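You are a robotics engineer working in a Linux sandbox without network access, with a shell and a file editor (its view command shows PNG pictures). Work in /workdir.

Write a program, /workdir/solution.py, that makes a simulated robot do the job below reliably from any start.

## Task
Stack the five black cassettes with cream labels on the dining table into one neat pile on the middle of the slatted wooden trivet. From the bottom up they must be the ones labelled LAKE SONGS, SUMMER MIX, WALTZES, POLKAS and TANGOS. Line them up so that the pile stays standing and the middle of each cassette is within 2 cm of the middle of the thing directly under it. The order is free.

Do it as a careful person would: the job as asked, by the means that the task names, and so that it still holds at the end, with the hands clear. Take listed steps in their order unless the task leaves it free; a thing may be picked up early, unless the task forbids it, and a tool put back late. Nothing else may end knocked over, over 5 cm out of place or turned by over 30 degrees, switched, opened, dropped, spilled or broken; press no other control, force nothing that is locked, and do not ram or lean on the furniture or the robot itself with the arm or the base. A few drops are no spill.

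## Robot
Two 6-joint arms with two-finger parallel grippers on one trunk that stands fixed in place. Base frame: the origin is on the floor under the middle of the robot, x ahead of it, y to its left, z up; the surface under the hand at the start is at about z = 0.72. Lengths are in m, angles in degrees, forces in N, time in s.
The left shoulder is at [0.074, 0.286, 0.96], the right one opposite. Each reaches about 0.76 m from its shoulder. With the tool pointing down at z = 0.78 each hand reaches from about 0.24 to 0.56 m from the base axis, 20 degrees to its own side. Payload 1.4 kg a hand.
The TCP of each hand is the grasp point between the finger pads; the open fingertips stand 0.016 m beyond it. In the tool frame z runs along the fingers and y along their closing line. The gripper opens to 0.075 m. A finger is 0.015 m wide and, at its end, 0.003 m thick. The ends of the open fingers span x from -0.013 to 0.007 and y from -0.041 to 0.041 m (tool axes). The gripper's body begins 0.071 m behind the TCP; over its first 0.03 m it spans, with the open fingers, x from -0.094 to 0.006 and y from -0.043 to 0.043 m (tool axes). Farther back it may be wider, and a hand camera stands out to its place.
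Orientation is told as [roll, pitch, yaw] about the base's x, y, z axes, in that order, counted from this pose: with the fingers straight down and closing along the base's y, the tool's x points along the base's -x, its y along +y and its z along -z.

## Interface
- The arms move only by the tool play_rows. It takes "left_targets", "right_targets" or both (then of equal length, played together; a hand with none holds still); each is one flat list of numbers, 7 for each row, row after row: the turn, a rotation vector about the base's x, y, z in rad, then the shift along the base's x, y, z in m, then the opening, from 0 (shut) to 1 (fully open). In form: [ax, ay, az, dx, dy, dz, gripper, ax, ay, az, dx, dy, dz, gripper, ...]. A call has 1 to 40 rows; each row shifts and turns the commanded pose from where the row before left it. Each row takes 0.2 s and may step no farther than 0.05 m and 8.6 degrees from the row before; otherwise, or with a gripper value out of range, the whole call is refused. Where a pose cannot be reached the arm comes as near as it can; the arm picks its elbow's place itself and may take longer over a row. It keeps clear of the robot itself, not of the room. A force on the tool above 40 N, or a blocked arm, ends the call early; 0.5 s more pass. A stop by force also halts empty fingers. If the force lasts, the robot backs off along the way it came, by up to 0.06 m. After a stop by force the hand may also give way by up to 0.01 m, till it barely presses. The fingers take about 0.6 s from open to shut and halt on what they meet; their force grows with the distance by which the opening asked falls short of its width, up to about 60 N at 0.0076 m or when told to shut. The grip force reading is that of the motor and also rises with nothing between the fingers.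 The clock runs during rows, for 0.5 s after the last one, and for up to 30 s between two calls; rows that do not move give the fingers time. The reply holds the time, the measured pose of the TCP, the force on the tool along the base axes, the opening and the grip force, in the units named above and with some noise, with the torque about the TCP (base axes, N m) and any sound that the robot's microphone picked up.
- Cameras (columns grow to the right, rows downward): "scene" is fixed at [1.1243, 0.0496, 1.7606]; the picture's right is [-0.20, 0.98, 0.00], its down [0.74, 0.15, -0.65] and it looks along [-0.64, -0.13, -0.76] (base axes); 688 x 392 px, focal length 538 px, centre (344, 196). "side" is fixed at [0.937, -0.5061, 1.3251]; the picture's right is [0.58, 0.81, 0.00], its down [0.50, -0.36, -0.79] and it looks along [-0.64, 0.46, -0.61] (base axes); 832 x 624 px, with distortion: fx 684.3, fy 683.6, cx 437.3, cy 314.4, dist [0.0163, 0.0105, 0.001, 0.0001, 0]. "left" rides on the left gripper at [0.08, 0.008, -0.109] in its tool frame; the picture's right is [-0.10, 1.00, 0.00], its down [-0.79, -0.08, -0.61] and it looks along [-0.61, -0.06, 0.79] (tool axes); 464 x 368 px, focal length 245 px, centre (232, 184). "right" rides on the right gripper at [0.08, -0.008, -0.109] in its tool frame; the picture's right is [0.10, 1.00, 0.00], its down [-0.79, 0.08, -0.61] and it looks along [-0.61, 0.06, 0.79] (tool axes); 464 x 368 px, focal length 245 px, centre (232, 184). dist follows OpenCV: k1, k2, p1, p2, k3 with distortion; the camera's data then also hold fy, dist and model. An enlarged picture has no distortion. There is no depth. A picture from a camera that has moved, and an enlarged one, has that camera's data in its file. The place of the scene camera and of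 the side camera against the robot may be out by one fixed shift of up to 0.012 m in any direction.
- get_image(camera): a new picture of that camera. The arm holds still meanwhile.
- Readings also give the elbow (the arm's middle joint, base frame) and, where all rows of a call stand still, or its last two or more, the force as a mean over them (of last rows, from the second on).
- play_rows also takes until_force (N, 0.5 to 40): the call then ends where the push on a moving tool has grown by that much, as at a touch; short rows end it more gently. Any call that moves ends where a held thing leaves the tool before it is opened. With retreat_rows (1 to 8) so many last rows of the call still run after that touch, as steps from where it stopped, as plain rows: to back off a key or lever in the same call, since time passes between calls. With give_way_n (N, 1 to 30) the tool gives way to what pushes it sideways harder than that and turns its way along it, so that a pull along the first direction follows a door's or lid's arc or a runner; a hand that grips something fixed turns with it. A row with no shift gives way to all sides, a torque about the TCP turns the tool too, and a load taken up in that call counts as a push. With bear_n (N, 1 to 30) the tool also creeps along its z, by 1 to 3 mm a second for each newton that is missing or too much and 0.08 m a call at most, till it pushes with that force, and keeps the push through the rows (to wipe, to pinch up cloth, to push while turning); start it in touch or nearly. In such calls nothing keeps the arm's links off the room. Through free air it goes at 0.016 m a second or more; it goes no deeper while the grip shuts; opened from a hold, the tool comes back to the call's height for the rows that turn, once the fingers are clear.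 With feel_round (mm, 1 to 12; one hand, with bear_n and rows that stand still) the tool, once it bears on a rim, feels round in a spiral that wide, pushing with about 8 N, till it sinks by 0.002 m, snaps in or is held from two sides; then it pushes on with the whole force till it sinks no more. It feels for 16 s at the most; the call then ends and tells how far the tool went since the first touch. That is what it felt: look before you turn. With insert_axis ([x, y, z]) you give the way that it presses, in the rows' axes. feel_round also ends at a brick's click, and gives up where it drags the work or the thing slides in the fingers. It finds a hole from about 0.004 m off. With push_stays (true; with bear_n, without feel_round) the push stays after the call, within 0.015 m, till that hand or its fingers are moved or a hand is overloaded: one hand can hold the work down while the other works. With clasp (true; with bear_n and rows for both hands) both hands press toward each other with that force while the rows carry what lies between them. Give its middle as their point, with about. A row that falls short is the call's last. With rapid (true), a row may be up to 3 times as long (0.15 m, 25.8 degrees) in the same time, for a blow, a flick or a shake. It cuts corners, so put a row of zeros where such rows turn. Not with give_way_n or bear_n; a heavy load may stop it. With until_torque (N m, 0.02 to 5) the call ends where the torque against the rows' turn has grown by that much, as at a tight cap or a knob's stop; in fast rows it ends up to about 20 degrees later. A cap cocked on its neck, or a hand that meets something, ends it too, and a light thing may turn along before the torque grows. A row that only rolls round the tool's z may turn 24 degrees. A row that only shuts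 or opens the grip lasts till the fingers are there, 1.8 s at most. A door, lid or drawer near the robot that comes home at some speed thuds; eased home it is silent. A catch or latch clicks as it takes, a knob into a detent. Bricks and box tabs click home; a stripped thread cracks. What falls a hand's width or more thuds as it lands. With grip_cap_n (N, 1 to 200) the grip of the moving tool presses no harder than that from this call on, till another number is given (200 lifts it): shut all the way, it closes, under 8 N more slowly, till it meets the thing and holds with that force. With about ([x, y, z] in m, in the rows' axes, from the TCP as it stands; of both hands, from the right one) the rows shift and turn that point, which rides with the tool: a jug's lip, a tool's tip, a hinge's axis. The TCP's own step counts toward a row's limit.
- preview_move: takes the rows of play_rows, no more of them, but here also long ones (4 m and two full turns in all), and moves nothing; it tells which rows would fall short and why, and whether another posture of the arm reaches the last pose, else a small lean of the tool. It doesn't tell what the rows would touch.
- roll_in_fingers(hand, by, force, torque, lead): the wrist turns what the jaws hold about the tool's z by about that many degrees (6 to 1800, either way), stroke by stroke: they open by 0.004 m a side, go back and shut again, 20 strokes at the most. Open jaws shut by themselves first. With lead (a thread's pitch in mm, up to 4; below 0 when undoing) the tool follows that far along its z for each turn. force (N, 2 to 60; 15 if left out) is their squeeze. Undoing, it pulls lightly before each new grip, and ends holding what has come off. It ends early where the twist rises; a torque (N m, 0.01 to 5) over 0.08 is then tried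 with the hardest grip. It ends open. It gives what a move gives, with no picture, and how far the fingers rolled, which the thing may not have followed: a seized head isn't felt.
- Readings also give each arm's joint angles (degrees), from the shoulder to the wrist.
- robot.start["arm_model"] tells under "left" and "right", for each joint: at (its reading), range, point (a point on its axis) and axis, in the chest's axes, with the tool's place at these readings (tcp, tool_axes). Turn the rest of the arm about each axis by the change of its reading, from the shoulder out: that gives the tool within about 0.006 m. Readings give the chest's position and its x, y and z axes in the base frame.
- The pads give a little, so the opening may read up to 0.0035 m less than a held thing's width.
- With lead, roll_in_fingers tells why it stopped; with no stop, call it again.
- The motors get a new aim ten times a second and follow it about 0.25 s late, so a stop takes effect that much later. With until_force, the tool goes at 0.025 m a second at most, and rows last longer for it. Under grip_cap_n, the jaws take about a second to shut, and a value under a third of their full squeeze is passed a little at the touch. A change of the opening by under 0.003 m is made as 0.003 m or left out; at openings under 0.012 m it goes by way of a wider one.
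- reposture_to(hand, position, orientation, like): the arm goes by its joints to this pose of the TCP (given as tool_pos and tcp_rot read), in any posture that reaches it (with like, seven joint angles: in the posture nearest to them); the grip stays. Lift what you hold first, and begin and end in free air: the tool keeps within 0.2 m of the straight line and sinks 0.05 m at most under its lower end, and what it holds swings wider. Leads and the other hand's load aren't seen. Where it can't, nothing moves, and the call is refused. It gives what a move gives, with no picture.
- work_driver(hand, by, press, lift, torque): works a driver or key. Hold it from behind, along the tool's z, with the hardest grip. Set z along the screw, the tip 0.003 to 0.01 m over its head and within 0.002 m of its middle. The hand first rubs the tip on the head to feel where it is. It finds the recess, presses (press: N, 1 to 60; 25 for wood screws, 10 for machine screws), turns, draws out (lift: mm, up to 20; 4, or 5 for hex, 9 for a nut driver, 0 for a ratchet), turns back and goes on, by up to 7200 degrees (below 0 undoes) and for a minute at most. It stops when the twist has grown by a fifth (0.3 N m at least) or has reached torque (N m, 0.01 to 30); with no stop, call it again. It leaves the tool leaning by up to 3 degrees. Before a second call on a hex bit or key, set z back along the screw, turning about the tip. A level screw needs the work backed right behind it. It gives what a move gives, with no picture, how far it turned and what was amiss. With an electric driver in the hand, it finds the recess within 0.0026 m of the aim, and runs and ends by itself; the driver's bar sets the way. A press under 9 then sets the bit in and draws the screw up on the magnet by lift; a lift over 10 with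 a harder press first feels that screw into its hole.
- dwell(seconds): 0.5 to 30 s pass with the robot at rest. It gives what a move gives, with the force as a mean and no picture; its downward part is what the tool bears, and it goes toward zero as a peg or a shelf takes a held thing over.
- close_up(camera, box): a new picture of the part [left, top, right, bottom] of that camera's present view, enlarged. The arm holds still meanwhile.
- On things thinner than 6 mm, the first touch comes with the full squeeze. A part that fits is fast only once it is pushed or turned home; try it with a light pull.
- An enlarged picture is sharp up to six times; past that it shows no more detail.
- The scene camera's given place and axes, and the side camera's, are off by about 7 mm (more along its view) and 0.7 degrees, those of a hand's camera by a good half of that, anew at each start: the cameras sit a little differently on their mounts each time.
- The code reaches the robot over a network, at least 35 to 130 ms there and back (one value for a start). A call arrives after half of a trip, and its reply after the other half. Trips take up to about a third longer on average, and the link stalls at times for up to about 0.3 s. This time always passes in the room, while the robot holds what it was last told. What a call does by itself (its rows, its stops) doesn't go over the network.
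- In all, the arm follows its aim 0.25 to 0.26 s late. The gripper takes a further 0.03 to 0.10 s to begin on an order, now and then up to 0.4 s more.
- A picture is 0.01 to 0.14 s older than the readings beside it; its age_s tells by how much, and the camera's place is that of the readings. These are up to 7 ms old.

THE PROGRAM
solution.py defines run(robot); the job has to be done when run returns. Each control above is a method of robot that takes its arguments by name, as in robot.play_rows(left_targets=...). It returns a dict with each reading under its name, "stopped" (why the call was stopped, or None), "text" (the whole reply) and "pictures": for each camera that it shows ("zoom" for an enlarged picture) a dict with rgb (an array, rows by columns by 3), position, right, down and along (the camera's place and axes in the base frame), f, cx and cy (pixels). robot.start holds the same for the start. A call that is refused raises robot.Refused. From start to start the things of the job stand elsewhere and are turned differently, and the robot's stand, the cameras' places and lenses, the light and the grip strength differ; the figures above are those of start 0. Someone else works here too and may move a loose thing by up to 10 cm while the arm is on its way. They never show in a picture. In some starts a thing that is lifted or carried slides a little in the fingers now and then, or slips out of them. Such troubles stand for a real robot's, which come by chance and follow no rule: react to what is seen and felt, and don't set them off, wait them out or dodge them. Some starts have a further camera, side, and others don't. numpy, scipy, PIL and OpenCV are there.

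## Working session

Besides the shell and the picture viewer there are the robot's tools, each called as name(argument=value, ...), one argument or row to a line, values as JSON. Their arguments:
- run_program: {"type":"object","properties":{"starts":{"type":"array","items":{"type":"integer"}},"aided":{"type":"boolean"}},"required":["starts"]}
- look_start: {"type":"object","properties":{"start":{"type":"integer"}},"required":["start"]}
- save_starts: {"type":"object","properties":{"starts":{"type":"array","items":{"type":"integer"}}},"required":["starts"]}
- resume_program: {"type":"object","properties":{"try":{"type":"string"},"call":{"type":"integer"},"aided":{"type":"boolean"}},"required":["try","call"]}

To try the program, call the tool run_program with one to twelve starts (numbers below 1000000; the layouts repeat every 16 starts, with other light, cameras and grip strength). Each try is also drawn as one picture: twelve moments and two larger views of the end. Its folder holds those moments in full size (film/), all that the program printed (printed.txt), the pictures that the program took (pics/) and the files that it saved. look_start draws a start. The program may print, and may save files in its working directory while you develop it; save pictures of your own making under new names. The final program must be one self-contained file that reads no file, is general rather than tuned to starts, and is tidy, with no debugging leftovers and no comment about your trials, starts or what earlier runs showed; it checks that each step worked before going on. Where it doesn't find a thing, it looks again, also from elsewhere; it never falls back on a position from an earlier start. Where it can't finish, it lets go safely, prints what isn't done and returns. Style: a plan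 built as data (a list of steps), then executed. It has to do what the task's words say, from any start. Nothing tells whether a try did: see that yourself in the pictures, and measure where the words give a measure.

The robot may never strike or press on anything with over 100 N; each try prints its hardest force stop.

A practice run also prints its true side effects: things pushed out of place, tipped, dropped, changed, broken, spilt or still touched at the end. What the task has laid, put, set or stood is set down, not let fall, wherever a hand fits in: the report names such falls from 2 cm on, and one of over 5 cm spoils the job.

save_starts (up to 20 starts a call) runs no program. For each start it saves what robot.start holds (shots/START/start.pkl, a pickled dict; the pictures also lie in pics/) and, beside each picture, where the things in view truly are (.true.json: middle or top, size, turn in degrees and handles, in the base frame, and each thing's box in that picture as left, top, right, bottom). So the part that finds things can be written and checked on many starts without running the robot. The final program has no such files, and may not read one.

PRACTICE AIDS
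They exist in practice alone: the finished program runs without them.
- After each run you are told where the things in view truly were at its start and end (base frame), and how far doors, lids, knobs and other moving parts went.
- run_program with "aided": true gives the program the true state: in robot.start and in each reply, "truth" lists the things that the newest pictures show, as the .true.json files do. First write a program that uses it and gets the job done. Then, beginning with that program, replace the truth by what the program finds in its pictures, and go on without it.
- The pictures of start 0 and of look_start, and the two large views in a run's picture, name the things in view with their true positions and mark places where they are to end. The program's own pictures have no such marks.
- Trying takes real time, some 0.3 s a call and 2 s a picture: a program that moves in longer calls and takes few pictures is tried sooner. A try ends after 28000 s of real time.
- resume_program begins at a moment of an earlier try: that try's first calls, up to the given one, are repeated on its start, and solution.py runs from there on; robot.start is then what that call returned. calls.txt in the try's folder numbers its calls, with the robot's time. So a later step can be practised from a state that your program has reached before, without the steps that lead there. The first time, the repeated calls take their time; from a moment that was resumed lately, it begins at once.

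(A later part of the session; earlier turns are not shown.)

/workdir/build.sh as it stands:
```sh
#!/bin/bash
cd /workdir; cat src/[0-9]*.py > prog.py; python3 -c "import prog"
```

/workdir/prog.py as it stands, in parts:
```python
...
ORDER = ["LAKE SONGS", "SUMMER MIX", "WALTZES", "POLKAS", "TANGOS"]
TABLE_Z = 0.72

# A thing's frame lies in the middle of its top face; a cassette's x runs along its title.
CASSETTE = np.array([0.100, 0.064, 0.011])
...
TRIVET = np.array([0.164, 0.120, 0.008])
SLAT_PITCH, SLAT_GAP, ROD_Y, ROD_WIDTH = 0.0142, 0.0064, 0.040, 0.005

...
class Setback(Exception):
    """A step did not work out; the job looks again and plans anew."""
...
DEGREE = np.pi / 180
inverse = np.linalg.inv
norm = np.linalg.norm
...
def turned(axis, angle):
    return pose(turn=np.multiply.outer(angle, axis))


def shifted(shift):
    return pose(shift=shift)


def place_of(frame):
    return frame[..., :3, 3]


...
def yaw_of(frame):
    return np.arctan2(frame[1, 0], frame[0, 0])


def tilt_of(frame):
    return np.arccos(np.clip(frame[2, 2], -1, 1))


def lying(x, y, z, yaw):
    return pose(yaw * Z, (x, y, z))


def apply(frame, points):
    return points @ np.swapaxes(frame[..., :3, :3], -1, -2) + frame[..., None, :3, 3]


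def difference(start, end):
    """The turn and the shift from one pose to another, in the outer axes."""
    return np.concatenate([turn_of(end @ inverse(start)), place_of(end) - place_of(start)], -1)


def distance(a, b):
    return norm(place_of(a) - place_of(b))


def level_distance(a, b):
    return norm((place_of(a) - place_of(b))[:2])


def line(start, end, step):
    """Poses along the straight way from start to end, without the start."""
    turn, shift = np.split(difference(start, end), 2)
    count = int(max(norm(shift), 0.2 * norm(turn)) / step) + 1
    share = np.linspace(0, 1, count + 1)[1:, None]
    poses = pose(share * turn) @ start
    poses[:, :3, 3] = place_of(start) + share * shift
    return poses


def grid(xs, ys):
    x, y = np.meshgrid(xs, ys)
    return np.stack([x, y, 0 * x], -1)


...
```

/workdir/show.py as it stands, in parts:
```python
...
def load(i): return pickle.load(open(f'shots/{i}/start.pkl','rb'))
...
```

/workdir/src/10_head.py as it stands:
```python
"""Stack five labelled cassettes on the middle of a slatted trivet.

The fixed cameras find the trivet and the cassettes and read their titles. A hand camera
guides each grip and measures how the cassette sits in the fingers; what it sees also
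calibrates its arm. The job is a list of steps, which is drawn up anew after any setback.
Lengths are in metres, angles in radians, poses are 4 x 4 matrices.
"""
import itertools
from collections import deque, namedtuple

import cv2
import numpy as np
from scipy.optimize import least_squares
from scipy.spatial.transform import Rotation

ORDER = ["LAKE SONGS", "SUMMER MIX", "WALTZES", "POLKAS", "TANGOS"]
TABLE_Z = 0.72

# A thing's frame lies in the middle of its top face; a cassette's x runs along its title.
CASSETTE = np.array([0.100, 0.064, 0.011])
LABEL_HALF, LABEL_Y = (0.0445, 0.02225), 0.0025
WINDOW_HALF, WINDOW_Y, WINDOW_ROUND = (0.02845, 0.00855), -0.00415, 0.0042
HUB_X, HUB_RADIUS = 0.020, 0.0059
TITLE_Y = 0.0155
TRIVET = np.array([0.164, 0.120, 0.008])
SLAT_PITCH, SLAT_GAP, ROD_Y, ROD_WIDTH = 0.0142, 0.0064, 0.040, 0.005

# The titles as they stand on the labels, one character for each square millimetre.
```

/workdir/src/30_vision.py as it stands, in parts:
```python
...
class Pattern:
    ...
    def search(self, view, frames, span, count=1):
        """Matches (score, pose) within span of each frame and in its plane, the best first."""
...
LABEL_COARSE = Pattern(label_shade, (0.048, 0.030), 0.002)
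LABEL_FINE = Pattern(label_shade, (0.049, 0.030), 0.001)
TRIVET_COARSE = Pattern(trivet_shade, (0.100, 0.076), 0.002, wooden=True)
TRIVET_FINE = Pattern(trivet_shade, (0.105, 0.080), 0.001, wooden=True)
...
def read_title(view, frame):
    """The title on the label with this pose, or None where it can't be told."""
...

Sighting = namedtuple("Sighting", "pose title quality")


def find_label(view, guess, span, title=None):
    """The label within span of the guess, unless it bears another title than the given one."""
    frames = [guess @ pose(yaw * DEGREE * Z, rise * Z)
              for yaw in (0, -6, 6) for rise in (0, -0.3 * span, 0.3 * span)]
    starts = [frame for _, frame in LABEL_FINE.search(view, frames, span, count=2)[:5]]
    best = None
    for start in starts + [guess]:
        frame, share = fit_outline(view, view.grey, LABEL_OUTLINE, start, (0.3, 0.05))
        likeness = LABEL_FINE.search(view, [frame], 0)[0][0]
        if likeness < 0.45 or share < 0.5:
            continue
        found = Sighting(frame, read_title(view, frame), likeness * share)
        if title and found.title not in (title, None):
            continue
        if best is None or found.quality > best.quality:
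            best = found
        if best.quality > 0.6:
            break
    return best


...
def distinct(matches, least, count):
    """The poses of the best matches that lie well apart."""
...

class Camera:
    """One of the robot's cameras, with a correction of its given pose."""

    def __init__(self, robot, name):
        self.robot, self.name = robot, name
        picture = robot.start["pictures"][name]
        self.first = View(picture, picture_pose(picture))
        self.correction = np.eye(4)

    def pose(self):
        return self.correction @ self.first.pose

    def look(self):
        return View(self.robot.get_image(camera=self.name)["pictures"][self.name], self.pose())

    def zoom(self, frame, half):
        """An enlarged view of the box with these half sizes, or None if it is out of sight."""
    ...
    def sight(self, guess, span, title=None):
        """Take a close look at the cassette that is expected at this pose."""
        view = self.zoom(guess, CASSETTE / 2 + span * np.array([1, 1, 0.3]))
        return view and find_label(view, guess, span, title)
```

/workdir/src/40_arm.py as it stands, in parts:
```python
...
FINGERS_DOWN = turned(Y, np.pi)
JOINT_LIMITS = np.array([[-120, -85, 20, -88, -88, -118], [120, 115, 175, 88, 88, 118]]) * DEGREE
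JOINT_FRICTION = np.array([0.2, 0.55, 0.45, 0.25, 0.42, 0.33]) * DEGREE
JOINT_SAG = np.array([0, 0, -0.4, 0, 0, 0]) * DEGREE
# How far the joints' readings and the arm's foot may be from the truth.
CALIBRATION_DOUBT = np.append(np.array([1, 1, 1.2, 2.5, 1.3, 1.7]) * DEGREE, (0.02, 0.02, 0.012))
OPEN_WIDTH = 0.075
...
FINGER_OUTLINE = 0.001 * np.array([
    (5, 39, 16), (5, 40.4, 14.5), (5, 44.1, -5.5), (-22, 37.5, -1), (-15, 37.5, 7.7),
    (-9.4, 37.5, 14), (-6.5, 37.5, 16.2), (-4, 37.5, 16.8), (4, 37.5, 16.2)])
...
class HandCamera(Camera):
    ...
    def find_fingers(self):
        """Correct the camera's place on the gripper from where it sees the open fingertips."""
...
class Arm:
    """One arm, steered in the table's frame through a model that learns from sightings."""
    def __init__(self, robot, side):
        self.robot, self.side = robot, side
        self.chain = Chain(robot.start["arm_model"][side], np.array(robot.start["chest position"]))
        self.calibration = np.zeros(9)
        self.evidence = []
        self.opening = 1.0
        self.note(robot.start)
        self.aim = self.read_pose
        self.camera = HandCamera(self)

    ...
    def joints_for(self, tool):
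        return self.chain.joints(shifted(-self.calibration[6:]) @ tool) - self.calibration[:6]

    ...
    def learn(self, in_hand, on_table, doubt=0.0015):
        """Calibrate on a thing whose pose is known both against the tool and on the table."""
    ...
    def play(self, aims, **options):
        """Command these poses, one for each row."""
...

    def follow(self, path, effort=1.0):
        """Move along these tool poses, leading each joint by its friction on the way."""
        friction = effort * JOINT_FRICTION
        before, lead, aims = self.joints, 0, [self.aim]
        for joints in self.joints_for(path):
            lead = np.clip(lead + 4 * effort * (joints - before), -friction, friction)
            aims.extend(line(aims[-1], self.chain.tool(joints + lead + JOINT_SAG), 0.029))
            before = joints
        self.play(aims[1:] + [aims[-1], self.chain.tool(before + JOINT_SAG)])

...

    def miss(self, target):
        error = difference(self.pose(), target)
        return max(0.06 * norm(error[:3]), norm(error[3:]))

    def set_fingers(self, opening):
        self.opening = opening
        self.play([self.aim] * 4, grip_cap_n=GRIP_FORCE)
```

View /workdir/pics/a.png

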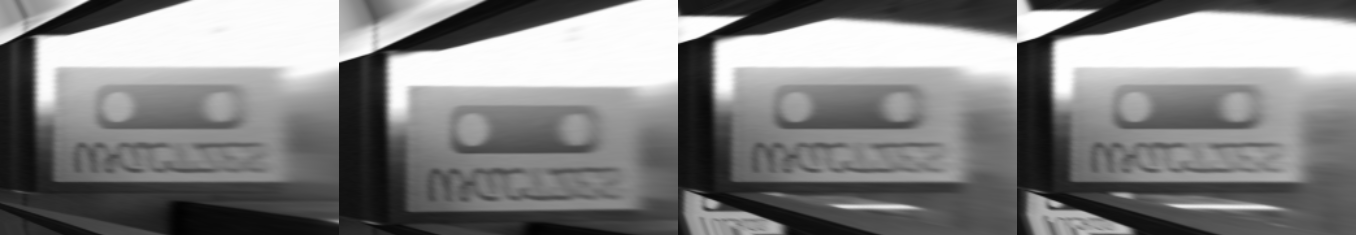

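```bash
cd /workdir; python3 - <<'E'
s=open('src/30_vision.py').read()
s=s.replace('''        likeness = LABEL_FINE.search(view, [frame], 0)[0][0]
        if likeness < 0.45 or share < 0.5:
            continue
        found = Sighting(frame, read_title(view, frame), likeness * share)
        if title and found.title not in (title, None):
            continue
        if best is None or found.quality > best.quality:
            best = found
        if best.quality > 0.6:
            break
    return best
''','''        if share < 0.5:
            continue
        read = read_title(view, frame)
        if read is None and LABEL_FINE.search(view, [frame], 0)[0][0] < 0.55:
            continue
        if title in (read, None) or read is None:
            best = max(best, Sighting(frame, read, share), key=merit)
        if merit(best) > 1.85:
            break
    return best
''')
s=s.replace('''Sighting = namedtuple("Sighting", "pose title quality")

''','''Sighting = namedtuple("Sighting", "pose title share")


def merit(sighting):
    return sighting.share + bool(sighting.title) if sighting else 0

''')
s+='''
    def scan(self):
        """All the cassettes that lie flat in this camera's sight, by their titles."""
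        frames = [lying(*WORK_MIDDLE, TABLE_Z + CASSETTE[2], yaw * DEGREE) for yaw in range(0, 360, 10)]
        matches = LABEL_COARSE.search(self.look(), frames, WORK_SPAN, count=5)
        sightings = [self.sight(guess, 0.02) for guess in distinct(matches, 0.35, 8)]
        return {seen.title: seen.pose for seen in sorted(sightings, key=merit) if merit(seen) > 1}

    def sight_trivet(self, guess, known=False):
        """The trivet's pose near the guess; a known pose stands unless another is clearly better."""
        view = self.zoom(guess, TRIVET / 2 + (0.04, 0.04, 0))
        if view is None:
            return None
        slats = guess @ shifted(-SLAT_DEPTH * Z)
        score, found = TRIVET_FINE.search(view, slats @ turned(Z, np.arange(-4, 5) * DEGREE), 0.03)[0]
        print("   trivet", self.name, round(score, 2), round(TRIVET_FINE.search(view, [slats], 0.003)[0][0], 2), round(distance(slats, found), 4))  # DEV
        if known and TRIVET_FINE.search(view, [slats], 0.003)[0][0] > max(0.3, score - 0.05):
            return guess
        return found @ shifted(SLAT_DEPTH * Z) if score > 0.45 else None

    def scan_for_trivet(self):
        frames = [lying(*WORK_MIDDLE, TABLE_Z + TRIVET[2], yaw * DEGREE) for yaw in range(0, 180, 3)]
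        for guess in distinct(TRIVET_COARSE.search(self.look(), frames, WORK_SPAN), 0.25, 3):
            found = self.sight_trivet(guess)
            if found is not None:
                return found
        return None

    def align(self, known):
        """Level the camera on the cassettes it sees and match it to those already known."""
        sightings, eye = self.scan(), place_of(self.first.pose)
        doubt = np.repeat([0.5 * DEGREE, 0.002], 3)

        def correction(scaled):
            return shifted(eye) @ pose(DEGREE * scaled[:3], 0.015 * scaled[3:]) @ shifted(-eye)

        def errors(scaled):
            terms, fix = [scaled], correction(scaled)
            for title, seen in sightings.items():
                flat = laid_flat(fix @ seen, eye + 0.015 * scaled[3:], TABLE_Z + CASSETTE[2])
                terms.append(difference(fix @ seen, flat) / doubt)
                if title in known:
                    terms.append(2 * difference(flat, known[title]) / doubt)
            return np.concatenate(terms)

        self.correction = correction(least_squares(errors, np.zeros(6), loss="soft_l1", f_scale=2).x)
        return {title: laid_flat(self.correction @ seen, place_of(self.pose()), TABLE_Z + CASSETTE[2])
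                for title, seen in sightings.items()}
'''
s=s.replace('''class Camera:''','''def laid_flat(frame, eye, height):
    """The level pose at this height that lies on the same line of sight."""
    ray = place_of(frame) - eye
    return lying(*(eye + ray * (height - eye[2]) / ray[2]), yaw_of(frame))


class Camera:''')
open('src/30_vision.py','w').write(s)
s=open('src/10_head.py').read()
s=s.replace('''TABLE_Z = 0.72
''','''TABLE_Z = 0.72
WORK_MIDDLE, WORK_SPAN = (0.5, 0.0), 0.56
''').replace('''SLAT_PITCH, SLAT_GAP, ROD_Y, ROD_WIDTH = 0.0142, 0.0064, 0.040, 0.005''','''SLAT_PITCH, SLAT_GAP, SLAT_DEPTH = 0.0142, 0.0064, 0.0025
ROD_Y, ROD_WIDTH = 0.040, 0.005''')
open('src/10_head.py','w').write(s)
s=open('src/20_geometry.py').read()
s=s.replace('''def place_of(''','''def raised(frame, height):
    return shifted(height * Z) @ frame


def place_of(''')
s=s.replace('''def line(''','''def yaw_between(a, b):
    """The smallest turn from a to b for things that look alike from both ends."""
    return (yaw_of(b) - yaw_of(a) + np.pi / 2) % np.pi - np.pi / 2


def line(''')
open('src/20_geometry.py','w').write(s)
s=open('src/40_arm.py').read()
s=s.replace('''JOINT_LIMITS = np.array([[-120, -85, 20, -88, -88, -118], [120, 115, 175, 88, 88, 118]]) * DEGREE
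JOINT_FRICTION = np.array([0.2, 0.55, 0.45, 0.25, 0.42, 0.33]) * DEGREE
JOINT_SAG = np.array([0, 0, -0.4, 0, 0, 0]) * DEGREE
''','''JOINT_LIMITS = np.array([[-120, -60, 26, -86, -86, -116], [120, 110, 160, 86, 86, 116]]) * DEGREE
JOINT_FRICTION = np.array([0.2, 0.25, 0.35, 0.25, 0.33, 0.3]) * DEGREE
SHOULDER_FRICTION_PER_METRE = 1.1 * DEGREE
''')
a=s.index('    def follow(');b=s.index('    def miss(')
s=s[:a]+'''    def follow(self, path):
        """Move along these tool poses, leading each joint by its friction on the way."""
        friction = JOINT_FRICTION.copy()
        friction[1] += SHOULDER_FRICTION_PER_METRE * norm((place_of(path[-1]) - self.chain.foot)[:2])
        before, lead, aims = self.joints, 0, [self.aim]
        for joints in self.joints_for(path):
            lead = np.clip(lead + 4 * (joints - before), -friction, friction)
            aims.extend(line(aims[-1], self.chain.tool(joints + self.trim + lead), 0.029))
            before = joints
        self.play(aims[1:] + [aims[-1], self.chain.tool(before + self.trim)])
        if self.miss(path[-1]) > 0.025:
            raise Setback(f"the {self.side} arm did not get to its place")

    def move(self, target, step=0.008):
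        self.follow(line(self.pose(), target, step))

    def settle(self, target, tolerance=0.0015):
        """Close in on a nearby pose; tells whether the tool got there."""
        for _ in range(5):
            self.move(target, 0.004)
            if self.miss(target) < tolerance:
                return True
            error = self.joints_for(target) - self.joints
            self.trim = np.clip(self.trim + 0.4 * error, -0.4 * DEGREE, 0.4 * DEGREE)
        return self.miss(target) < 2.5 * tolerance

    def relax(self):
        """Stop pressing: command the pose that the arm has."""
        self.play([*line(self.aim, self.chain.tool(self.joints + self.trim), 0.029)])

    def within_reach(self, path):
        """The path, drawn toward the shoulder where it would overstretch the arm."""
        path = path.copy()
        for _ in range(40):
            far = self.joints_for(path)[:, 2] < JOINT_LIMITS[0, 2]
            outward = path[far, :2, 3] - self.chain.foot[:2]
            path[far, :2, 3] -= 0.002 * outward / norm(outward, axis=1, keepdims=True)
        return path

'''+s[b:]
s=s.replace('''        self.evidence = []
''','''        self.evidence = []
        self.trim = np.zeros(6)
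''')
open('src/40_arm.py','w').write(s)
E
cat > src/50_plan.py <<'E'


# ---------------------------------------------------------------------------- planning

def tool_body(opening=1.0):
    """Spheres (x, y, z, radius) that outline the fingers, the gripper and its camera."""
    upper = [(0.004, 0.046, -0.025), (0.004, 0.05, -0.05), (-0.04, 0.044, -0.025), (-0.065, 0.044, -0.05)]
    finger = np.vstack([FINGER_OUTLINE, FINGER_OUTLINE[3:] + 0.003 * Y, upper])
    finger = np.column_stack([finger - (1 - opening) * OPEN_WIDTH / 2 * Y, np.zeros(len(finger))])
    rest = [(x, y, -0.085, 0.015) for x in (-0.08, -0.045, -0.01) for y in (-0.04, 0, 0.04)]
    rest += [(0.045, 0, -0.11, 0.015), (0.08, 0, -0.109, 0.018), (-0.044, 0, -0.166, 0.05)]
    return np.vstack([finger, finger * (1, -1, 1, 1), rest])


def cassette_body(frame=np.eye(4)):
    """Spheres of no size that outline the underside of a cassette with this pose."""
    points = grid(np.linspace(-0.5, 0.5, 11), np.linspace(-0.5, 0.5, 7)).reshape(-1, 3)
    return np.column_stack([apply(frame, (points - Z) * CASSETTE), np.zeros(len(points))])


def grip_pose(heading, lean, back, height=0.002):
    """The tool's pose in a cassette's frame.

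    It leans toward the heading, with the fingertips so far before the cassette's middle and so
    high over its underside.
    """
    tool = turned(Y, -lean) @ FINGERS_DOWN
    ends = apply(tool, FINGER_OUTLINE)
    shift = (-back - ends[0, 0], 0, height - CASSETTE[2] - ends[:, 2].min())
    return turned(Z, heading) @ shifted(shift) @ tool


def all_grips():
    """The ways to hold a cassette by its long sides, and how awkward each is."""
    options = np.array(list(itertools.product(
        (0, np.pi), np.arange(-16, 49, 4) * DEGREE, (0, 0.012, 0.024, 0.035), (0.002, 0.0045))))
    _, lean, back, height = options.T
    costs = ((lean - 12 * DEGREE) / (30 * DEGREE)) ** 2 + (back / 0.035) ** 2 + 300 * height
    return np.array([grip_pose(*option) for option in options]), costs


GRIPS, GRIP_COSTS = all_grips()
OPEN_TOOL = tool_body()
CASSETTE_BODY = cassette_body()
HALF_TURN = turned(Z, np.pi)
TABLE_BOX = shifted(TABLE_Z * Z), np.array([10, 10, 0])
CHEST_BOX = shifted(0.92 * Z), np.array([0.28, 0.8, 0])
Grasp = namedtuple("Grasp", "arm grip opening cost")


def strain(arm, tools):
    """What it costs to work at these poses: much near a joint's limit, infinite beyond it."""
    leeway = np.minimum(arm.leeway(tools), arm.leeway(raised(tools, 0.03)))
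    return np.where(leeway > 0, 3 * np.maximum(1 - leeway / (22 * DEGREE), 0) ** 2, np.inf)


def crowding(room):
    return np.where(room > 0.002, 3 * np.maximum(1 - room / 0.012, 0) ** 2, np.inf)


class Table:
    """What is known of the things on the table."""

    def __init__(self):
        self.trivet = None
        self.cassettes = {}
        self.stacked = 0
        self.outline = None

    def boxes(self, without=None):
        boxes = [(frame, CASSETTE) for title, frame in self.cassettes.items() if title != without]
        return boxes + [(self.trivet, TRIVET)] * (self.trivet is not None)

    def gaps(self, frames, body, without):
        """For each box, how far each sphere of a body at these poses is beside it and over it."""
        centres, radii = apply(frames, body[:, :3]), body[:, 3]
        for frame, size in [TABLE_BOX, CHEST_BOX] + self.boxes(without):
            local = apply(inverse(frame), centres)
            yield (np.abs(local[..., :2]) - size[:2] / 2).max(-1) - radii, local[..., 2] - radii

    def room(self, frames, body, without=None, sink=-0.0005):
        """How far a body at these poses stays beside all that it doesn't pass over."""
        return np.min([np.where(over < -sink, beside, 1).min(-1)
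                       for beside, over in self.gaps(frames, body, without)], axis=0)

    def headroom(self, frames, body, without=None):
        """How much a body at these poses must be lifted to pass well over everything."""
        table, _, *things = self.gaps(frames, body, without)
        needs = [np.where(beside < 0.025, 0.015 - over, 0).max(-1) for beside, over in things]
        return np.max([0.032 - table[1].min(-1)] + needs, axis=0).clip(0)

    def at_rest(self, seen, eye, title):
        """A sighted pose, made exact if it is that of a cassette lying flat on something."""
        tops = [TABLE_Z] + [frame[2, 3] for frame, size in self.boxes(title)
                            if (np.abs(place_of(inverse(frame) @ seen)) < size / 2)[:2].all()]
        height = CASSETTE[2] + min(tops, key=lambda top: abs(seen[2, 3] - CASSETTE[2] - top))
        flat = abs(seen[2, 3] - height) < 0.006 and tilt_of(seen) < 3 * DEGREE
        return laid_flat(seen, eye, height) if flat else seen

    def lying_on(self, frame, without=()):
        """The uppermost cassette that covers a part of a cassette's place, if any does."""
        covers = []
        for title, other in self.cassettes.items():
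            local = apply(inverse(frame) @ other, CASSETTE_BODY[:, :3])
            inside = (np.abs(local[:, :2]) < CASSETTE[:2] / 2 - 0.002).all(1)
            if title not in without and (inside & (local[:, 2] > -0.005)).any():
                covers.append((other[2, 3], title))
        return max(covers)[1] if covers else None

    def under(self, level):
        return self.cassettes[ORDER[level - 1]] if level else self.trivet

    def in_place(self, level):
        """Whether this level's cassette lies flat and square on the middle of the pile."""
        frame, below = self.cassettes[ORDER[level]], self.under(level)
        return (abs(frame[2, 3] - below[2, 3] - CASSETTE[2]) < 0.004 and tilt_of(frame) < 3 * DEGREE
                and level_distance(frame, below) < (0.008 if level else 0.014)
                and level_distance(frame, self.trivet) < 0.018
                and (level == 0 or abs(yaw_between(below, frame)) < 6 * DEGREE))

    def mark_outline(self):
        """Note the region that the things span at the start: it is table top for certain."""
        corners = [apply(frame, grid((-0.5, 0.5), (-0.5, 0.5)).reshape(-1, 3) * size)
                   for frame, size in self.boxes()]
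        self.outline = cv2.convexHull(np.float32(np.vstack(corners)[:, :2]))

    def on_table(self, frame, margin):
        return cv2.pointPolygonTest(self.outline, tuple(frame[:2, 3]), True) > margin


class Planner:
    """Chooses the pile's heading, the grips, and the detours that make a grip possible."""

    def __init__(self, table, arms):
        self.table, self.arms = table, arms
        self.failed = []

    def place_costs(self, arm, goal, grips, title):
        """The costs of setting a cassette on the goal with each grip, and the better way round."""
        tools = np.array([goal @ grips, goal @ HALF_TURN @ grips])
        room = self.table.room(raised(tools, 0.002), OPEN_TOOL, title)
        costs = strain(arm, tools) + crowding(room)
        return costs.min(0), costs.argmin(0)

    def pick_costs(self, arm, frame, title):
        tools = frame @ GRIPS
        costs = GRIP_COSTS + strain(arm, tools) + crowding(self.table.room(tools, OPEN_TOOL, title))
        for other, side, tool in self.failed:
            if (other, side) == (title, arm.side):
                costs = costs + 2 * (norm(difference(tool, tools) * (1, 1, 1, 9, 9, 9), axis=1) < 0.2)
        return costs

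    def grasp(self, title, frame, goal=None):
        """The best grasp of a cassette at this pose that can also set it on the goal, if any."""
        best = None
        for arm in self.arms:
            costs = self.pick_costs(arm, frame, title)
            if goal is not None:
                costs = costs + self.place_costs(arm, goal, GRIPS, title)[0]
            if costs.min() < (best.cost if best else np.inf):
                best = Grasp(arm, GRIPS[costs.argmin()], 1.0, costs.min())
        return best

    def pile_goal(self, level):
        """The pose that this level's cassette is to have."""
        table, below = self.table, self.table.under(level)
        height = below[2, 3] + CASSETTE[2]
        if level:
            return lying(*(0.7 * below[:2, 3] + 0.3 * table.trivet[:2, 3]), height, yaw_of(below))

        def cost(option):
            inward, goal = option
            tools = np.array([raised(goal, rise) @ GRIPS for rise in (0, 4 * CASSETTE[2])])
            costs = [np.min(GRIP_COSTS + strain(arm, tools).max(0)) for arm in self.arms]
            return np.minimum(costs, 20).sum() + (inward / 0.005) ** 2

        x, y = table.trivet[:2, 3]
        options = [(inward, lying(x - inward, y, height, yaw * DEGREE))
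                   for inward in (0, 0.004, 0.008) for yaw in range(-90, 90, 5)]
        return min(options, key=cost)[1]

    def free_spots(self, title, near):
        """Bare places on the table with room all round, the nearest first."""
        offsets = np.arange(-WORK_SPAN, WORK_SPAN, 0.03)
        places = [lying(*place[:2], TABLE_Z + CASSETTE[2], 0)
                  for place in grid(offsets, offsets).reshape(-1, 3) + (*WORK_MIDDLE, 0)]
        places = [place for place in places if self.table.on_table(place, 0.04)]
        places.sort(key=lambda place: level_distance(place, near))
        spots = (np.array(places)[:, None] @ turned(Z, np.arange(4) * np.pi / 4)).reshape(-1, 4, 4)
        return spots[self.table.room(raised(spots, 0.002), CASSETTE_BODY, title) > 0.018]

    def relay(self, title, goal=None):
        """A grasp and a free spot to put the cassette on, from where it can be taken to the goal."""
        frame, choices = self.table.cassettes[title], []
        if self.grasp(title, frame) is None:
            return None
        for spot in self.free_spots(title, frame):
            there = self.grasp(title, frame, spot)
            onward = there and self.grasp(title, spot, goal)
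            if onward:
                choices.append((there.cost + onward.cost + 8 * level_distance(frame, spot), there, spot))
            if len(choices) == 30:
                break
        return min(choices, key=lambda choice: choice[0], default=None)

    def pull(self, title, goal=None):
        """A hook behind one of the cassette's edges and a stroke after which it can be gripped."""
        table, frame, choices = self.table, self.table.cassettes[title], []
        for quarter, length in itertools.product(range(4), (0.03, 0.05, 0.075, 0.105)):
            heading = quarter * np.pi / 2
            stroke = -length * (frame @ turned(Z, heading))[:3, 0] * (1, 1, 0)
            way = shifted(np.linspace(0, 1, 6)[:, None] * stroke) @ frame
            if (not table.on_table(way[-1], 0.01)
                    or table.room(way[1:], CASSETTE_BODY, title, sink=0.004).min() < -0.001):
                continue
            after = self.grasp(title, way[-1], goal)
            opening = (0.55, 0.9)[quarter % 2]
            for arm, lean in itertools.product(self.arms if after else (), (12, 20, 28)):
                hook = grip_pose(heading, lean * DEGREE, -CASSETTE[quarter % 2] / 2 - HOOK_GAP, 0.003)
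                room = table.room(way @ hook, tool_body(opening), title)
                cost = after.cost + 15 * length + (strain(arm, way @ hook) + crowding(room)).max()
                if cost < np.inf:
                    choices.append((cost, Grasp(arm, hook, opening, cost), stroke))
        return min(choices, key=lambda choice: choice[0], default=None)
E
sed -i 's/^Grasp = namedtuple/HOOK_GAP = 0.013\nGrasp = namedtuple/' src/50_plan.py
cat > src/60_job.py <<'E'


# ----------------------------------------------------------------------------- the job

Step = namedtuple("Step", "action arguments", defaults=[()])
Load = namedtuple("Load", "arm title in_hand")
SIDES = {"left": 1, "right": -1}
PARK = (0.25, 0.45, 0.98)
LOOKOUTS = [(0.28, 0.32, 0.95), (0.30, 0.08, 0.95), (0.42, 0.25, 0.92)]
MOST_HANDLINGS = 40
MOST_SETBACKS = 25


def make_plan():
    """The whole job. A step that is done already does nothing; one may call for further steps."""
    return [Step("clear_hands"), Step("survey"),
            *[Step("calibrate", (side,)) for side in SIDES],
            *[Step("stack", (level,)) for level in range(len(ORDER))]]


def hand_down(arm, place):
    return shifted(np.multiply(place, (1, SIDES[arm.side], 1))) @ FINGERS_DOWN


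class Job:
    """The steps of the plan."""

    def __init__(self, robot):
        self.robot = robot
        self.arms = {side: Arm(robot, side) for side in SIDES}
        self.cameras = [Camera(robot, name) for name in ("scene", "side")
                        if name in robot.start["pictures"]]
        self.table = Table()
        self.planner = Planner(self.table, list(self.arms.values()))
        self.load = None
        self.seen = set()
        self.handlings = 0

    # Moving

    def travel(self, arm, target):
        """Go to the target, or over it if it lies low, passing just clear of all that is between."""
        body, carried = tool_body(arm.opening), None
        if self.load and self.load.arm is arm:
            body, carried = np.vstack([body, cassette_body(self.load.in_hand)]), self.load.title
        start = arm.pose()
        way = np.array([start, *line(start, target, 0.018 if carried else 0.026)])
        needs = self.table.headroom(way, body, carried)
        apart = np.abs(np.subtract.outer(*[np.arange(len(way))] * 2))
        lifts = (needs - 0.01 * np.maximum(apart - 1, 0)).max(1).clip(0)
        way = arm.within_reach(shifted(lifts[:, None] * Z) @ way)
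        rise = [*line(start, way[0], 0.007), way[0]] if lifts[0] > 0.003 else []
        arm.follow(np.array([*rise, *way[1:]]))

    def park(self, arm):
        target = hand_down(arm, PARK)
        if arm.miss(target) > 0.04:
            self.travel(arm, target)
        if arm.opening < 1:
            arm.set_fingers(1)

    def clear_hands(self):
        """Put down what is held, and take both hands out of the cameras' way."""
        if self.load and not self.load.arm.holds(CASSETTE[1]):
            self.load = None
        if self.load:
            arm, title, in_hand = self.load
            self.check_load()
            for spot in self.planner.free_spots(title, arm.pose() @ in_hand):
                if self.planner.place_costs(arm, spot, inverse(self.load.in_hand), title)[0] < 2:
                    self.put(spot)
                    break
            else:
                raise Setback(f"there is no place to put {title} aside")
        for arm in self.arms.values():
            self.park(arm)

    # Looking

    def watch(self, title, guess, span=0.015):
        """The best sighting of this cassette by a fixed camera, and that camera's place."""
        best, eye = None, None
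        for camera in self.cameras:
            seen = camera.sight(guess, span, title)
            if merit(seen) > merit(best):
                best, eye = seen, place_of(camera.pose())
            if merit(best) > 1.85:
                break
        return best, eye

    def record(self, title, frame, eye):
        self.table.cassettes[title] = self.table.at_rest(frame, eye, title)
        self.seen.add(title)

    def all_cameras(self):
        """The fixed cameras, and after them the hand cameras at one lookout after another."""
        yield from self.cameras
        for arm in self.arms.values():
            for place in LOOKOUTS:
                self.travel(arm, hand_down(arm, place))
                yield arm.camera
            self.park(arm)

    def survey(self):
        """Find the trivet and every cassette that isn't covered, and judge the pile."""
        table, self.seen = self.table, set()
        if not table.cassettes:
            for camera in self.cameras:
                table.cassettes = {**camera.align(table.cassettes), **table.cassettes}
            self.seen = set(table.cassettes)
        self.find_trivet()
        for title in reversed(ORDER):
            if title in table.cassettes and title not in self.seen and not self.covered(title):
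                seen, eye = self.watch(title, table.cassettes[title])
                if merit(seen) > 1:
                    self.record(title, seen.pose, eye)
        if self.missing():
            self.find_missing()
        if table.outline is None:
            table.mark_outline()
        while table.stacked and not table.in_place(table.stacked - 1):
            table.stacked -= 1
        if table.stacked < len(ORDER) and table.in_place(table.stacked):
            table.stacked += 1

    def covered(self, title):
        """Whether this cassette lies under one that has been seen, or deep in the pile."""
        if title in ORDER[:max(self.table.stacked - 1, 0)]:
            return True
        unseen = set(ORDER) - self.seen
        return title in self.table.cassettes and self.table.lying_on(self.table.cassettes[title], unseen)

    def missing(self):
        return [title for title in ORDER if title not in self.seen and not self.covered(title)]

    def find_missing(self):
        for camera in self.all_cameras():
            for title, frame in camera.scan().items():
                if title not in self.seen:
                    self.record(title, frame, place_of(camera.pose()))
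            if not self.missing():
                break
        self.clear_hands()
        if self.missing():
            raise Setback(f"could not find {', '.join(self.missing())}")

    def find_trivet(self):
        table, found = self.table, None
        for camera in self.cameras if table.trivet is not None else ():
            found = camera.sight_trivet(table.trivet, known=True)
            if found is not None:
                break
        else:
            for camera in self.all_cameras():
                found = camera.scan_for_trivet()
                if found is not None:
                    break
            self.clear_hands()
        if found is None:
            raise Setback("could not find the trivet")
        if table.stacked:
            found = lying(*place_of(found), yaw_of(table.trivet) + yaw_between(table.trivet, found))
            for title in ORDER[:table.stacked]:
                table.cassettes[title] = found @ inverse(table.trivet) @ table.cassettes[title]
        table.trivet = found

    def guide(self, arm, title, expected, span):
        """Where the hand camera finds a cassette; the arm learns from it if it hasn't been moved."""
        near = arm.camera.sight(expected, span, title)
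        agreed = near and distance(near.pose, self.table.cassettes[title]) < 0.003
        if not agreed:
            far, eye = self.watch(title, self.table.cassettes[title])
            agreed = merit(far) > 1.7
            if agreed:
                before = self.table.cassettes[title]
                self.record(title, far.pose, eye)
                if not near and arm.evidence and distance(before, self.table.cassettes[title]) < 0.003:
                    return expected
        if not near:
            raise Setback(f"{title} is not where it was")
        in_hand = inverse(arm.pose()) @ near.pose
        print("   guide", title, round(merit(near), 2), d6(expected, near.pose), bool(agreed))  # DEV
        if agreed:
            arm.learn(in_hand, self.table.cassettes[title])
        return arm.pose() @ in_hand

    def calibrate(self, side):
        """Find the fingertips in the hand camera, then look at a few cassettes from various angles."""
        arm = self.arms[side]
        if len(arm.evidence) > 1:
            return
        for place in [PARK] + LOOKOUTS:
            self.travel(arm, hand_down(arm, place))
            if arm.camera.find_fingers():
                break
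        print("   fingers", side, arm.camera.dbg[1] * 1e3, arm.camera.dbg[2])  # DEV
        offsets = {title: (place_of(self.table.cassettes[title]) - arm.chain.foot)[:2] for title in self.seen}
        titles = sorted(offsets, key=lambda title: abs(norm(offsets[title]) - 0.45) - 0.3 * SIDES[side] * offsets[title][1])
        for title, (turn, lean) in zip(titles, ((0, 10), (-50 * SIDES[side], 20), (0, 35))):
            frame = self.table.cassettes[title]
            heading = np.arctan2(*offsets[title][::-1]) + turn * DEGREE
            lookout = lying(*place_of(frame), heading) @ grip_pose(0, lean * DEGREE, 0.07, 0.09)
            self.travel(arm, lookout)
            self.guide(arm, title, frame, 0.06 if not arm.evidence else 0.03)
        self.park(arm)
        if not arm.evidence:
            raise Setback(f"the {side} arm could not be calibrated")

    def check_load(self):
        """Make sure that the cassette is still in the fingers, and see how it sits there."""
        arm, title, in_hand = self.load
        if not arm.holds(CASSETTE[1]):
            raise Setback(f"{title} has slipped out of the fingers")
        seen = arm.camera.sight(arm.pose() @ in_hand, 0.015, title)
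        print("   load", title, round(merit(seen), 2), seen and d6(in_hand, inverse(arm.pose()) @ seen.pose), seen and place_of(inverse(arm.pose()) @ seen.pose) * 1e3)  # DEV
        if seen:
            self.load = Load(arm, title, inverse(arm.pose()) @ seen.pose)
        return bool(seen)

    # Handling

    def stack(self, level):
        """The next steps toward having this level's cassette in its place."""
        table, planner, title = self.table, self.planner, ORDER[level]
        if table.stacked > level:
            print(f"{title} lies {1000 * level_distance(table.cassettes[title], table.under(level)):.0f} mm "
                  "from the middle of what is under it")
            return []
        if table.stacked < level:
            return [Step("stack", (level - 1,)), Step("stack", (level,))]
        self.handlings += 1
        frame, goal = table.cassettes[title], planner.pile_goal(level)
        obstacle = table.lying_on(frame, [title]) or table.lying_on(goal, ORDER[:level])
        steps = self.put_aside(obstacle) if obstacle else self.bring(title, goal)
        return steps + [Step("clear_hands"), Step("survey"), Step("stack", (level,))]

    def bring(self, title, goal):
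        """The steps that take a cassette to the goal, or to where it is easier to take it there."""
        direct = self.planner.grasp(title, self.table.cassettes[title], goal)
        pull = self.planner.pull(title, goal) if not direct or direct.cost > 4 else None
        print("   costs", title, direct and round(direct.cost, 2), pull and round(pull[0], 2), "heading", round(yaw_of(goal) / DEGREE), "inward", round(level_distance(goal, self.table.trivet), 4))  # DEV
        if direct and (not pull or direct.cost < pull[0] + 1):
            return [Step("take", (title, direct)), Step("put", (goal,))]
        if pull:
            return [Step("drag", (title, *pull[1:]))]
        return self.put_aside(title, goal)

    def put_aside(self, title, goal=None):
        relay = self.planner.relay(title, goal)
        if relay:
            return [Step("take", (title, relay[1])), Step("put", (relay[2],))]
        pull = self.planner.pull(title)
        if pull and self.planner.grasp(title, self.table.cassettes[title]) is None:
            return [Step("drag", (title, *pull[1:]))]
        raise Setback(f"there is no way to move {title}")

    def approach(self, title, grasp):
        """Lower the fingers to their place at a cassette, looking at it on the way; gives its pose."""
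        arm, grip, frame = grasp.arm, grasp.grip, self.table.cassettes[title]
        self.planner.failed.append((title, arm.side, frame @ grip))
        print("   approach", title, arm.side, "lean %.0f" % (np.arccos(-grip[2, 2]) / DEGREE), place_of(grip) * 1e3)  # DEV
        if arm.opening != grasp.opening:
            arm.set_fingers(grasp.opening)
        behind = grip[:3, 0] * (1, 1, 0) / norm(grip[:2, 0])
        self.travel(arm, raised(frame @ shifted(max(0.07 - place_of(grip) @ behind, 0.02) * behind) @ grip, 0.07))
        frame = self.guide(arm, title, frame, 0.035)
        self.check_grasp(title, grasp, frame)
        self.travel(arm, raised(frame @ grip, 0.02))
        arm.move(frame @ shifted(0.018 * Z) @ grip)
        frame = self.guide(arm, title, frame, 0.012)
        self.check_grasp(title, grasp, frame)
        if not (arm.settle(frame @ shifted(0.013 * Z) @ grip) and arm.settle(frame @ grip, 0.002)):
            raise Setback(f"the fingers did not get down beside {title}")
        print("   down", d6(frame @ grip, arm.pose()))  # DEV
        return frame

    def check_grasp(self, title, grasp, frame):
        tool = frame @ grasp.grip
        room = self.table.room(raised(tool, 0.002), tool_body(grasp.opening), title)
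        if grasp.arm.leeway(tool) < -3 * DEGREE or room < 0:
            raise Setback(f"{title} needs another grip")

    def take(self, title, grasp):
        arm = grasp.arm
        frame = self.approach(title, grasp)
        arm.set_fingers(0)
        if not arm.holds(CASSETTE[1]):
            arm.set_fingers(1)
            raise Setback(f"the fingers did not close on {title}")
        self.planner.failed.pop()
        self.load = Load(arm, title, inverse(arm.pose()) @ frame)
        arm.move(raised(arm.pose(), 0.015))
        self.check_load()

    def tool_over(self, goal):
        """The tool's pose that lays the held cassette on the goal."""
        arm, title, in_hand = self.load
        way_round = self.planner.place_costs(arm, goal, inverse(in_hand), title)[1]
        tool = goal @ turned(Z, np.pi * way_round) @ inverse(in_hand)
        tool = max([tool, goal @ turned(Z, np.pi * (1 - way_round)) @ inverse(in_hand)],
                   key=lambda option: min(arm.leeway(option), 0))
        if arm.leeway(tool) < -4 * DEGREE:
            raise Setback(f"{title} sits so in the fingers that its place is out of reach")
        return tool

    def put(self, goal):
        """Carry the held cassette to the goal, feel it down and let go."""
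        arm, title, _ = self.load
        self.travel(arm, self.tool_over(goal))
        if self.check_load():
            seen, _ = self.watch(title, arm.pose() @ self.load.in_hand)
            print("   held seen", round(merit(seen), 2), seen and d6(arm.pose() @ self.load.in_hand, seen.pose))  # DEV
            if merit(seen) > 1.7:
                arm.learn(self.load.in_hand, seen.pose, doubt=0.003)
        target = self.tool_over(goal)
        arm.move(raised(target, 0.012))
        arm.settle(raised(target, 0.006))
        for depth in np.arange(0, 0.015, 0.002):
            arm.move(raised(target, -depth), 0.004)
            if arm.pose()[2, 3] > target[2, 3] - depth + 0.0025:
                break
        else:
            raise Setback(f"{title} met nothing where it was to lie")
        print("   touch", depth, d6(target, arm.pose()))  # DEV
        arm.relax()
        self.table.cassettes[title] = arm.pose() @ self.load.in_hand
        self.load = None
        arm.set_fingers(1)

    def drag(self, title, grasp, stroke):
        """Draw a cassette along the table with the fingertips behind its edge."""
        arm = grasp.arm
        self.approach(title, grasp)
        self.planner.failed.pop()
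        direction = stroke / norm(stroke)
        arm.move(shifted(stroke + HOOK_GAP * direction) @ arm.pose(), 0.006)
        self.table.cassettes[title] = shifted(stroke) @ self.table.cassettes[title]
        arm.move(shifted(-0.008 * direction) @ arm.pose())


def run(robot):
    job = Job(robot)
    plan, setbacks = deque(make_plan()), 0
    while plan and setbacks < MOST_SETBACKS and job.handlings < MOST_HANDLINGS:
        step = plan.popleft()
        try:
            plan.extendleft(reversed(getattr(job, step.action)(*step.arguments) or []))
        except (Setback, robot.Refused) as setback:
            print(f"{step.action}: {setback}")
            plan, setbacks = deque(make_plan()), setbacks + 1
    if plan:
        print("Not stacked:", ", ".join(ORDER[job.table.stacked:]))
    else:
        print("All five cassettes are stacked.")
E
cat >> src/40_arm.py <<'E'

    def holds(self, width):
        return self.opening == 0 and abs(self.width - width) < 0.005
E
cat > src/90_dev.py <<'E'


np.set_printoptions(suppress=True, linewidth=200, precision=1)  # DEV
def d6(a, b):  # DEV
    d = difference(a, b); return f"{d[3:] * 1e3}mm {d[:3] / DEGREE}deg"  # DEV
E
./build.sh && cp prog.py solution.py; wc -l solution.py
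```

```text
1298 solution.py
```

run_program(
  starts=[0],
)

```text
start 0: the program ran to its end; ended at 253 s after 196 calls; force stops 0; side effects: none; picture: runs/009_start0/film.png
truly, at the start (base frame, m): cassette middle [0.49, 0.176, 0.725], turned -90.0 degrees; slatted trivet middle [0.547, -0.118, 0.724], turned 171.0 degrees; cassette middle [0.496, -0.404, 0.725], turned -90.0 degrees; cassette middle [0.283, 0.102, 0.725], turned -90.0 degrees; cassette middle [0.367, -0.048, 0.725], turned -90.0 degrees; cassette middle [0.311, -0.216, 0.725], turned -90.0 degrees
truly, at the end (base frame, m): cassette middle [0.544, -0.12, 0.733], turned -36.0 degrees; slatted trivet middle [0.547, -0.118, 0.724], turned 171.0 degrees; cassette middle [0.543, -0.119, 0.744], turned -36.0 degrees; cassette middle [0.546, -0.115, 0.755], turned 144.0 degrees; cassette middle [0.543, -0.113, 0.766], turned 145.0 degrees; cassette middle [0.544, -0.111, 0.777], turned 145.0 degrees
ading -35 inward 0.0017
   approach SUMMER MIX right lean 16 [0.4 0.  7.8]
   guide SUMMER MIX 2.0 [-2.3 -3.   0.1]mm [-0.9 -0.2  0.2]deg True
   guide SUMMER MIX 2.0 [-1.1 -1.  -0. ]mm [-0.1 -0.3 -0.1]deg False
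   down [ 0.7 -0.1 -0.2]mm [ 0.1 -0.1 -0. ]deg
   load SUMMER MIX 2.0 [ 0.6  4.6 -0.4]mm [ 0.  -0.1 -0.5]deg [4.1 1.7 7.2]
   load SUMMER MIX 1.0 [-0.  -0.   0.1]mm [ 0.2  0.  -0.1]deg [4.1 1.7 7.3]
   held seen 0.83 [-1.8  1.1  0.4]mm [-0.2  0.1  0. ]deg
   touch 0.004 [ 1.3 -0.9  0.1]mm [ 0.1 -0.2 -0.1]deg
   trivet scene 0.49 0.49 0.0
SUMMER MIX lies 1 mm from the middle of what is under it
   costs WALTZES 0.62 None heading -35 inward 0.0023
   approach WALTZES right lean 16 [-0.4  0.   7.8]
   guide WALTZES 2.0 [-0.3  0.9  2.4]mm [0.4 0.4 0. ]deg True
   guide WALTZES 2.0 [0.6 0.3 1.1]mm [ 0.2 -0.  -0.1]deg True
   down [-0.1 -0.8 -0.5]mm [-0.1 -0.   0.1]deg
   load WALTZES 2.0 [ 0.3 -1.5 -0.7]mm [ 0.  -0.   0.2]deg [ 1.7 -1.3  6.6]
   load WALTZES 2.0 [ 0.1 -0.  -0.1]mm [ 0.1  0.  -0. ]deg [ 1.8 -1.3  6.5]
   held seen 1.86 [-2.2  1.9  2.4]mm [ 0.4 -0.   0.1]deg
   touch 0.004 [ 1.7  0.1 -0.6]mm [ 0.  -0.3 -0.1]deg
   trivet scene 0.48 0.48 0.0
WALTZES lies 3 mm from the middle of what is under it
   costs POLKAS 0.64 None heading 145 inward 0.0024
   approach POLKAS right lean 16 [-0.4  0.   7.8]
   guide POLKAS 2.0 [-1.4  0.7 -1.5]mm [-0.1  0.5 -0.1]deg True
   guide POLKAS 2.0 [-0.1  0.3  1.7]mm [ 0.1 -0.2  0.1]deg True
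   down [-0.3 -1.1 -0.7]mm [-0.1  0.  -0.1]deg
   load POLKAS 2.0 [-0.2 -1.  -0.4]mm [ 0.2 -0.1  0.3]deg [ 1.  -1.3  6.5]
   load POLKAS 2.0 [ 0.1 -0.  -0.1]mm [-0.1  0.1  0. ]deg [ 1.1 -1.3  6.4]
   held seen 1.85 [-2.8  2.9  1.2]mm [0.3 0.1 0.1]deg
   touch 0.004 [-0.7 -0.1 -0.7]mm [-0.1  0.  -0. ]deg
   trivet scene 0.43 0.43 0.0
POLKAS lies 3 mm from the middle of what is under it
   costs TANGOS 0.66 None heading 145 inward 0.0044
   approach TANGOS right lean 16 [-0.4  0.   7.8]
   guide TANGOS 2.0 [-3.4  2.7 -2.1]mm [-0.5  0.7  0.2]deg True
   guide TANGOS 2.0 [ 0.4 -0.4  1.3]mm [ 0.2 -0.2 -0.1]deg True
   down [-0.7 -0.4  0.7]mm [ 0.  -0.1 -0. ]deg
   load TANGOS 2.0 [ 0.3 -0.7 -0.4]mm [ 0.1 -0.   0.2]deg [ 3.  -1.3  7.7]
   load TANGOS 2.0 [ 0.1 -0.  -0.2]mm [0.1 0.1 0. ]deg [ 3.1 -1.3  7.5]
   held seen 1.9 [-2.8  3.4  1.7]mm [ 0.4 -0.1  0.1]deg
   touch 0.004 [ 1.   0.5 -0.4]mm [ 0.1 -0.3  0. ]deg
   trivet scene 0.43 0.42 0.015
TANGOS lies 2 mm from the middle of what is under it
All five cassettes are stacked.
```

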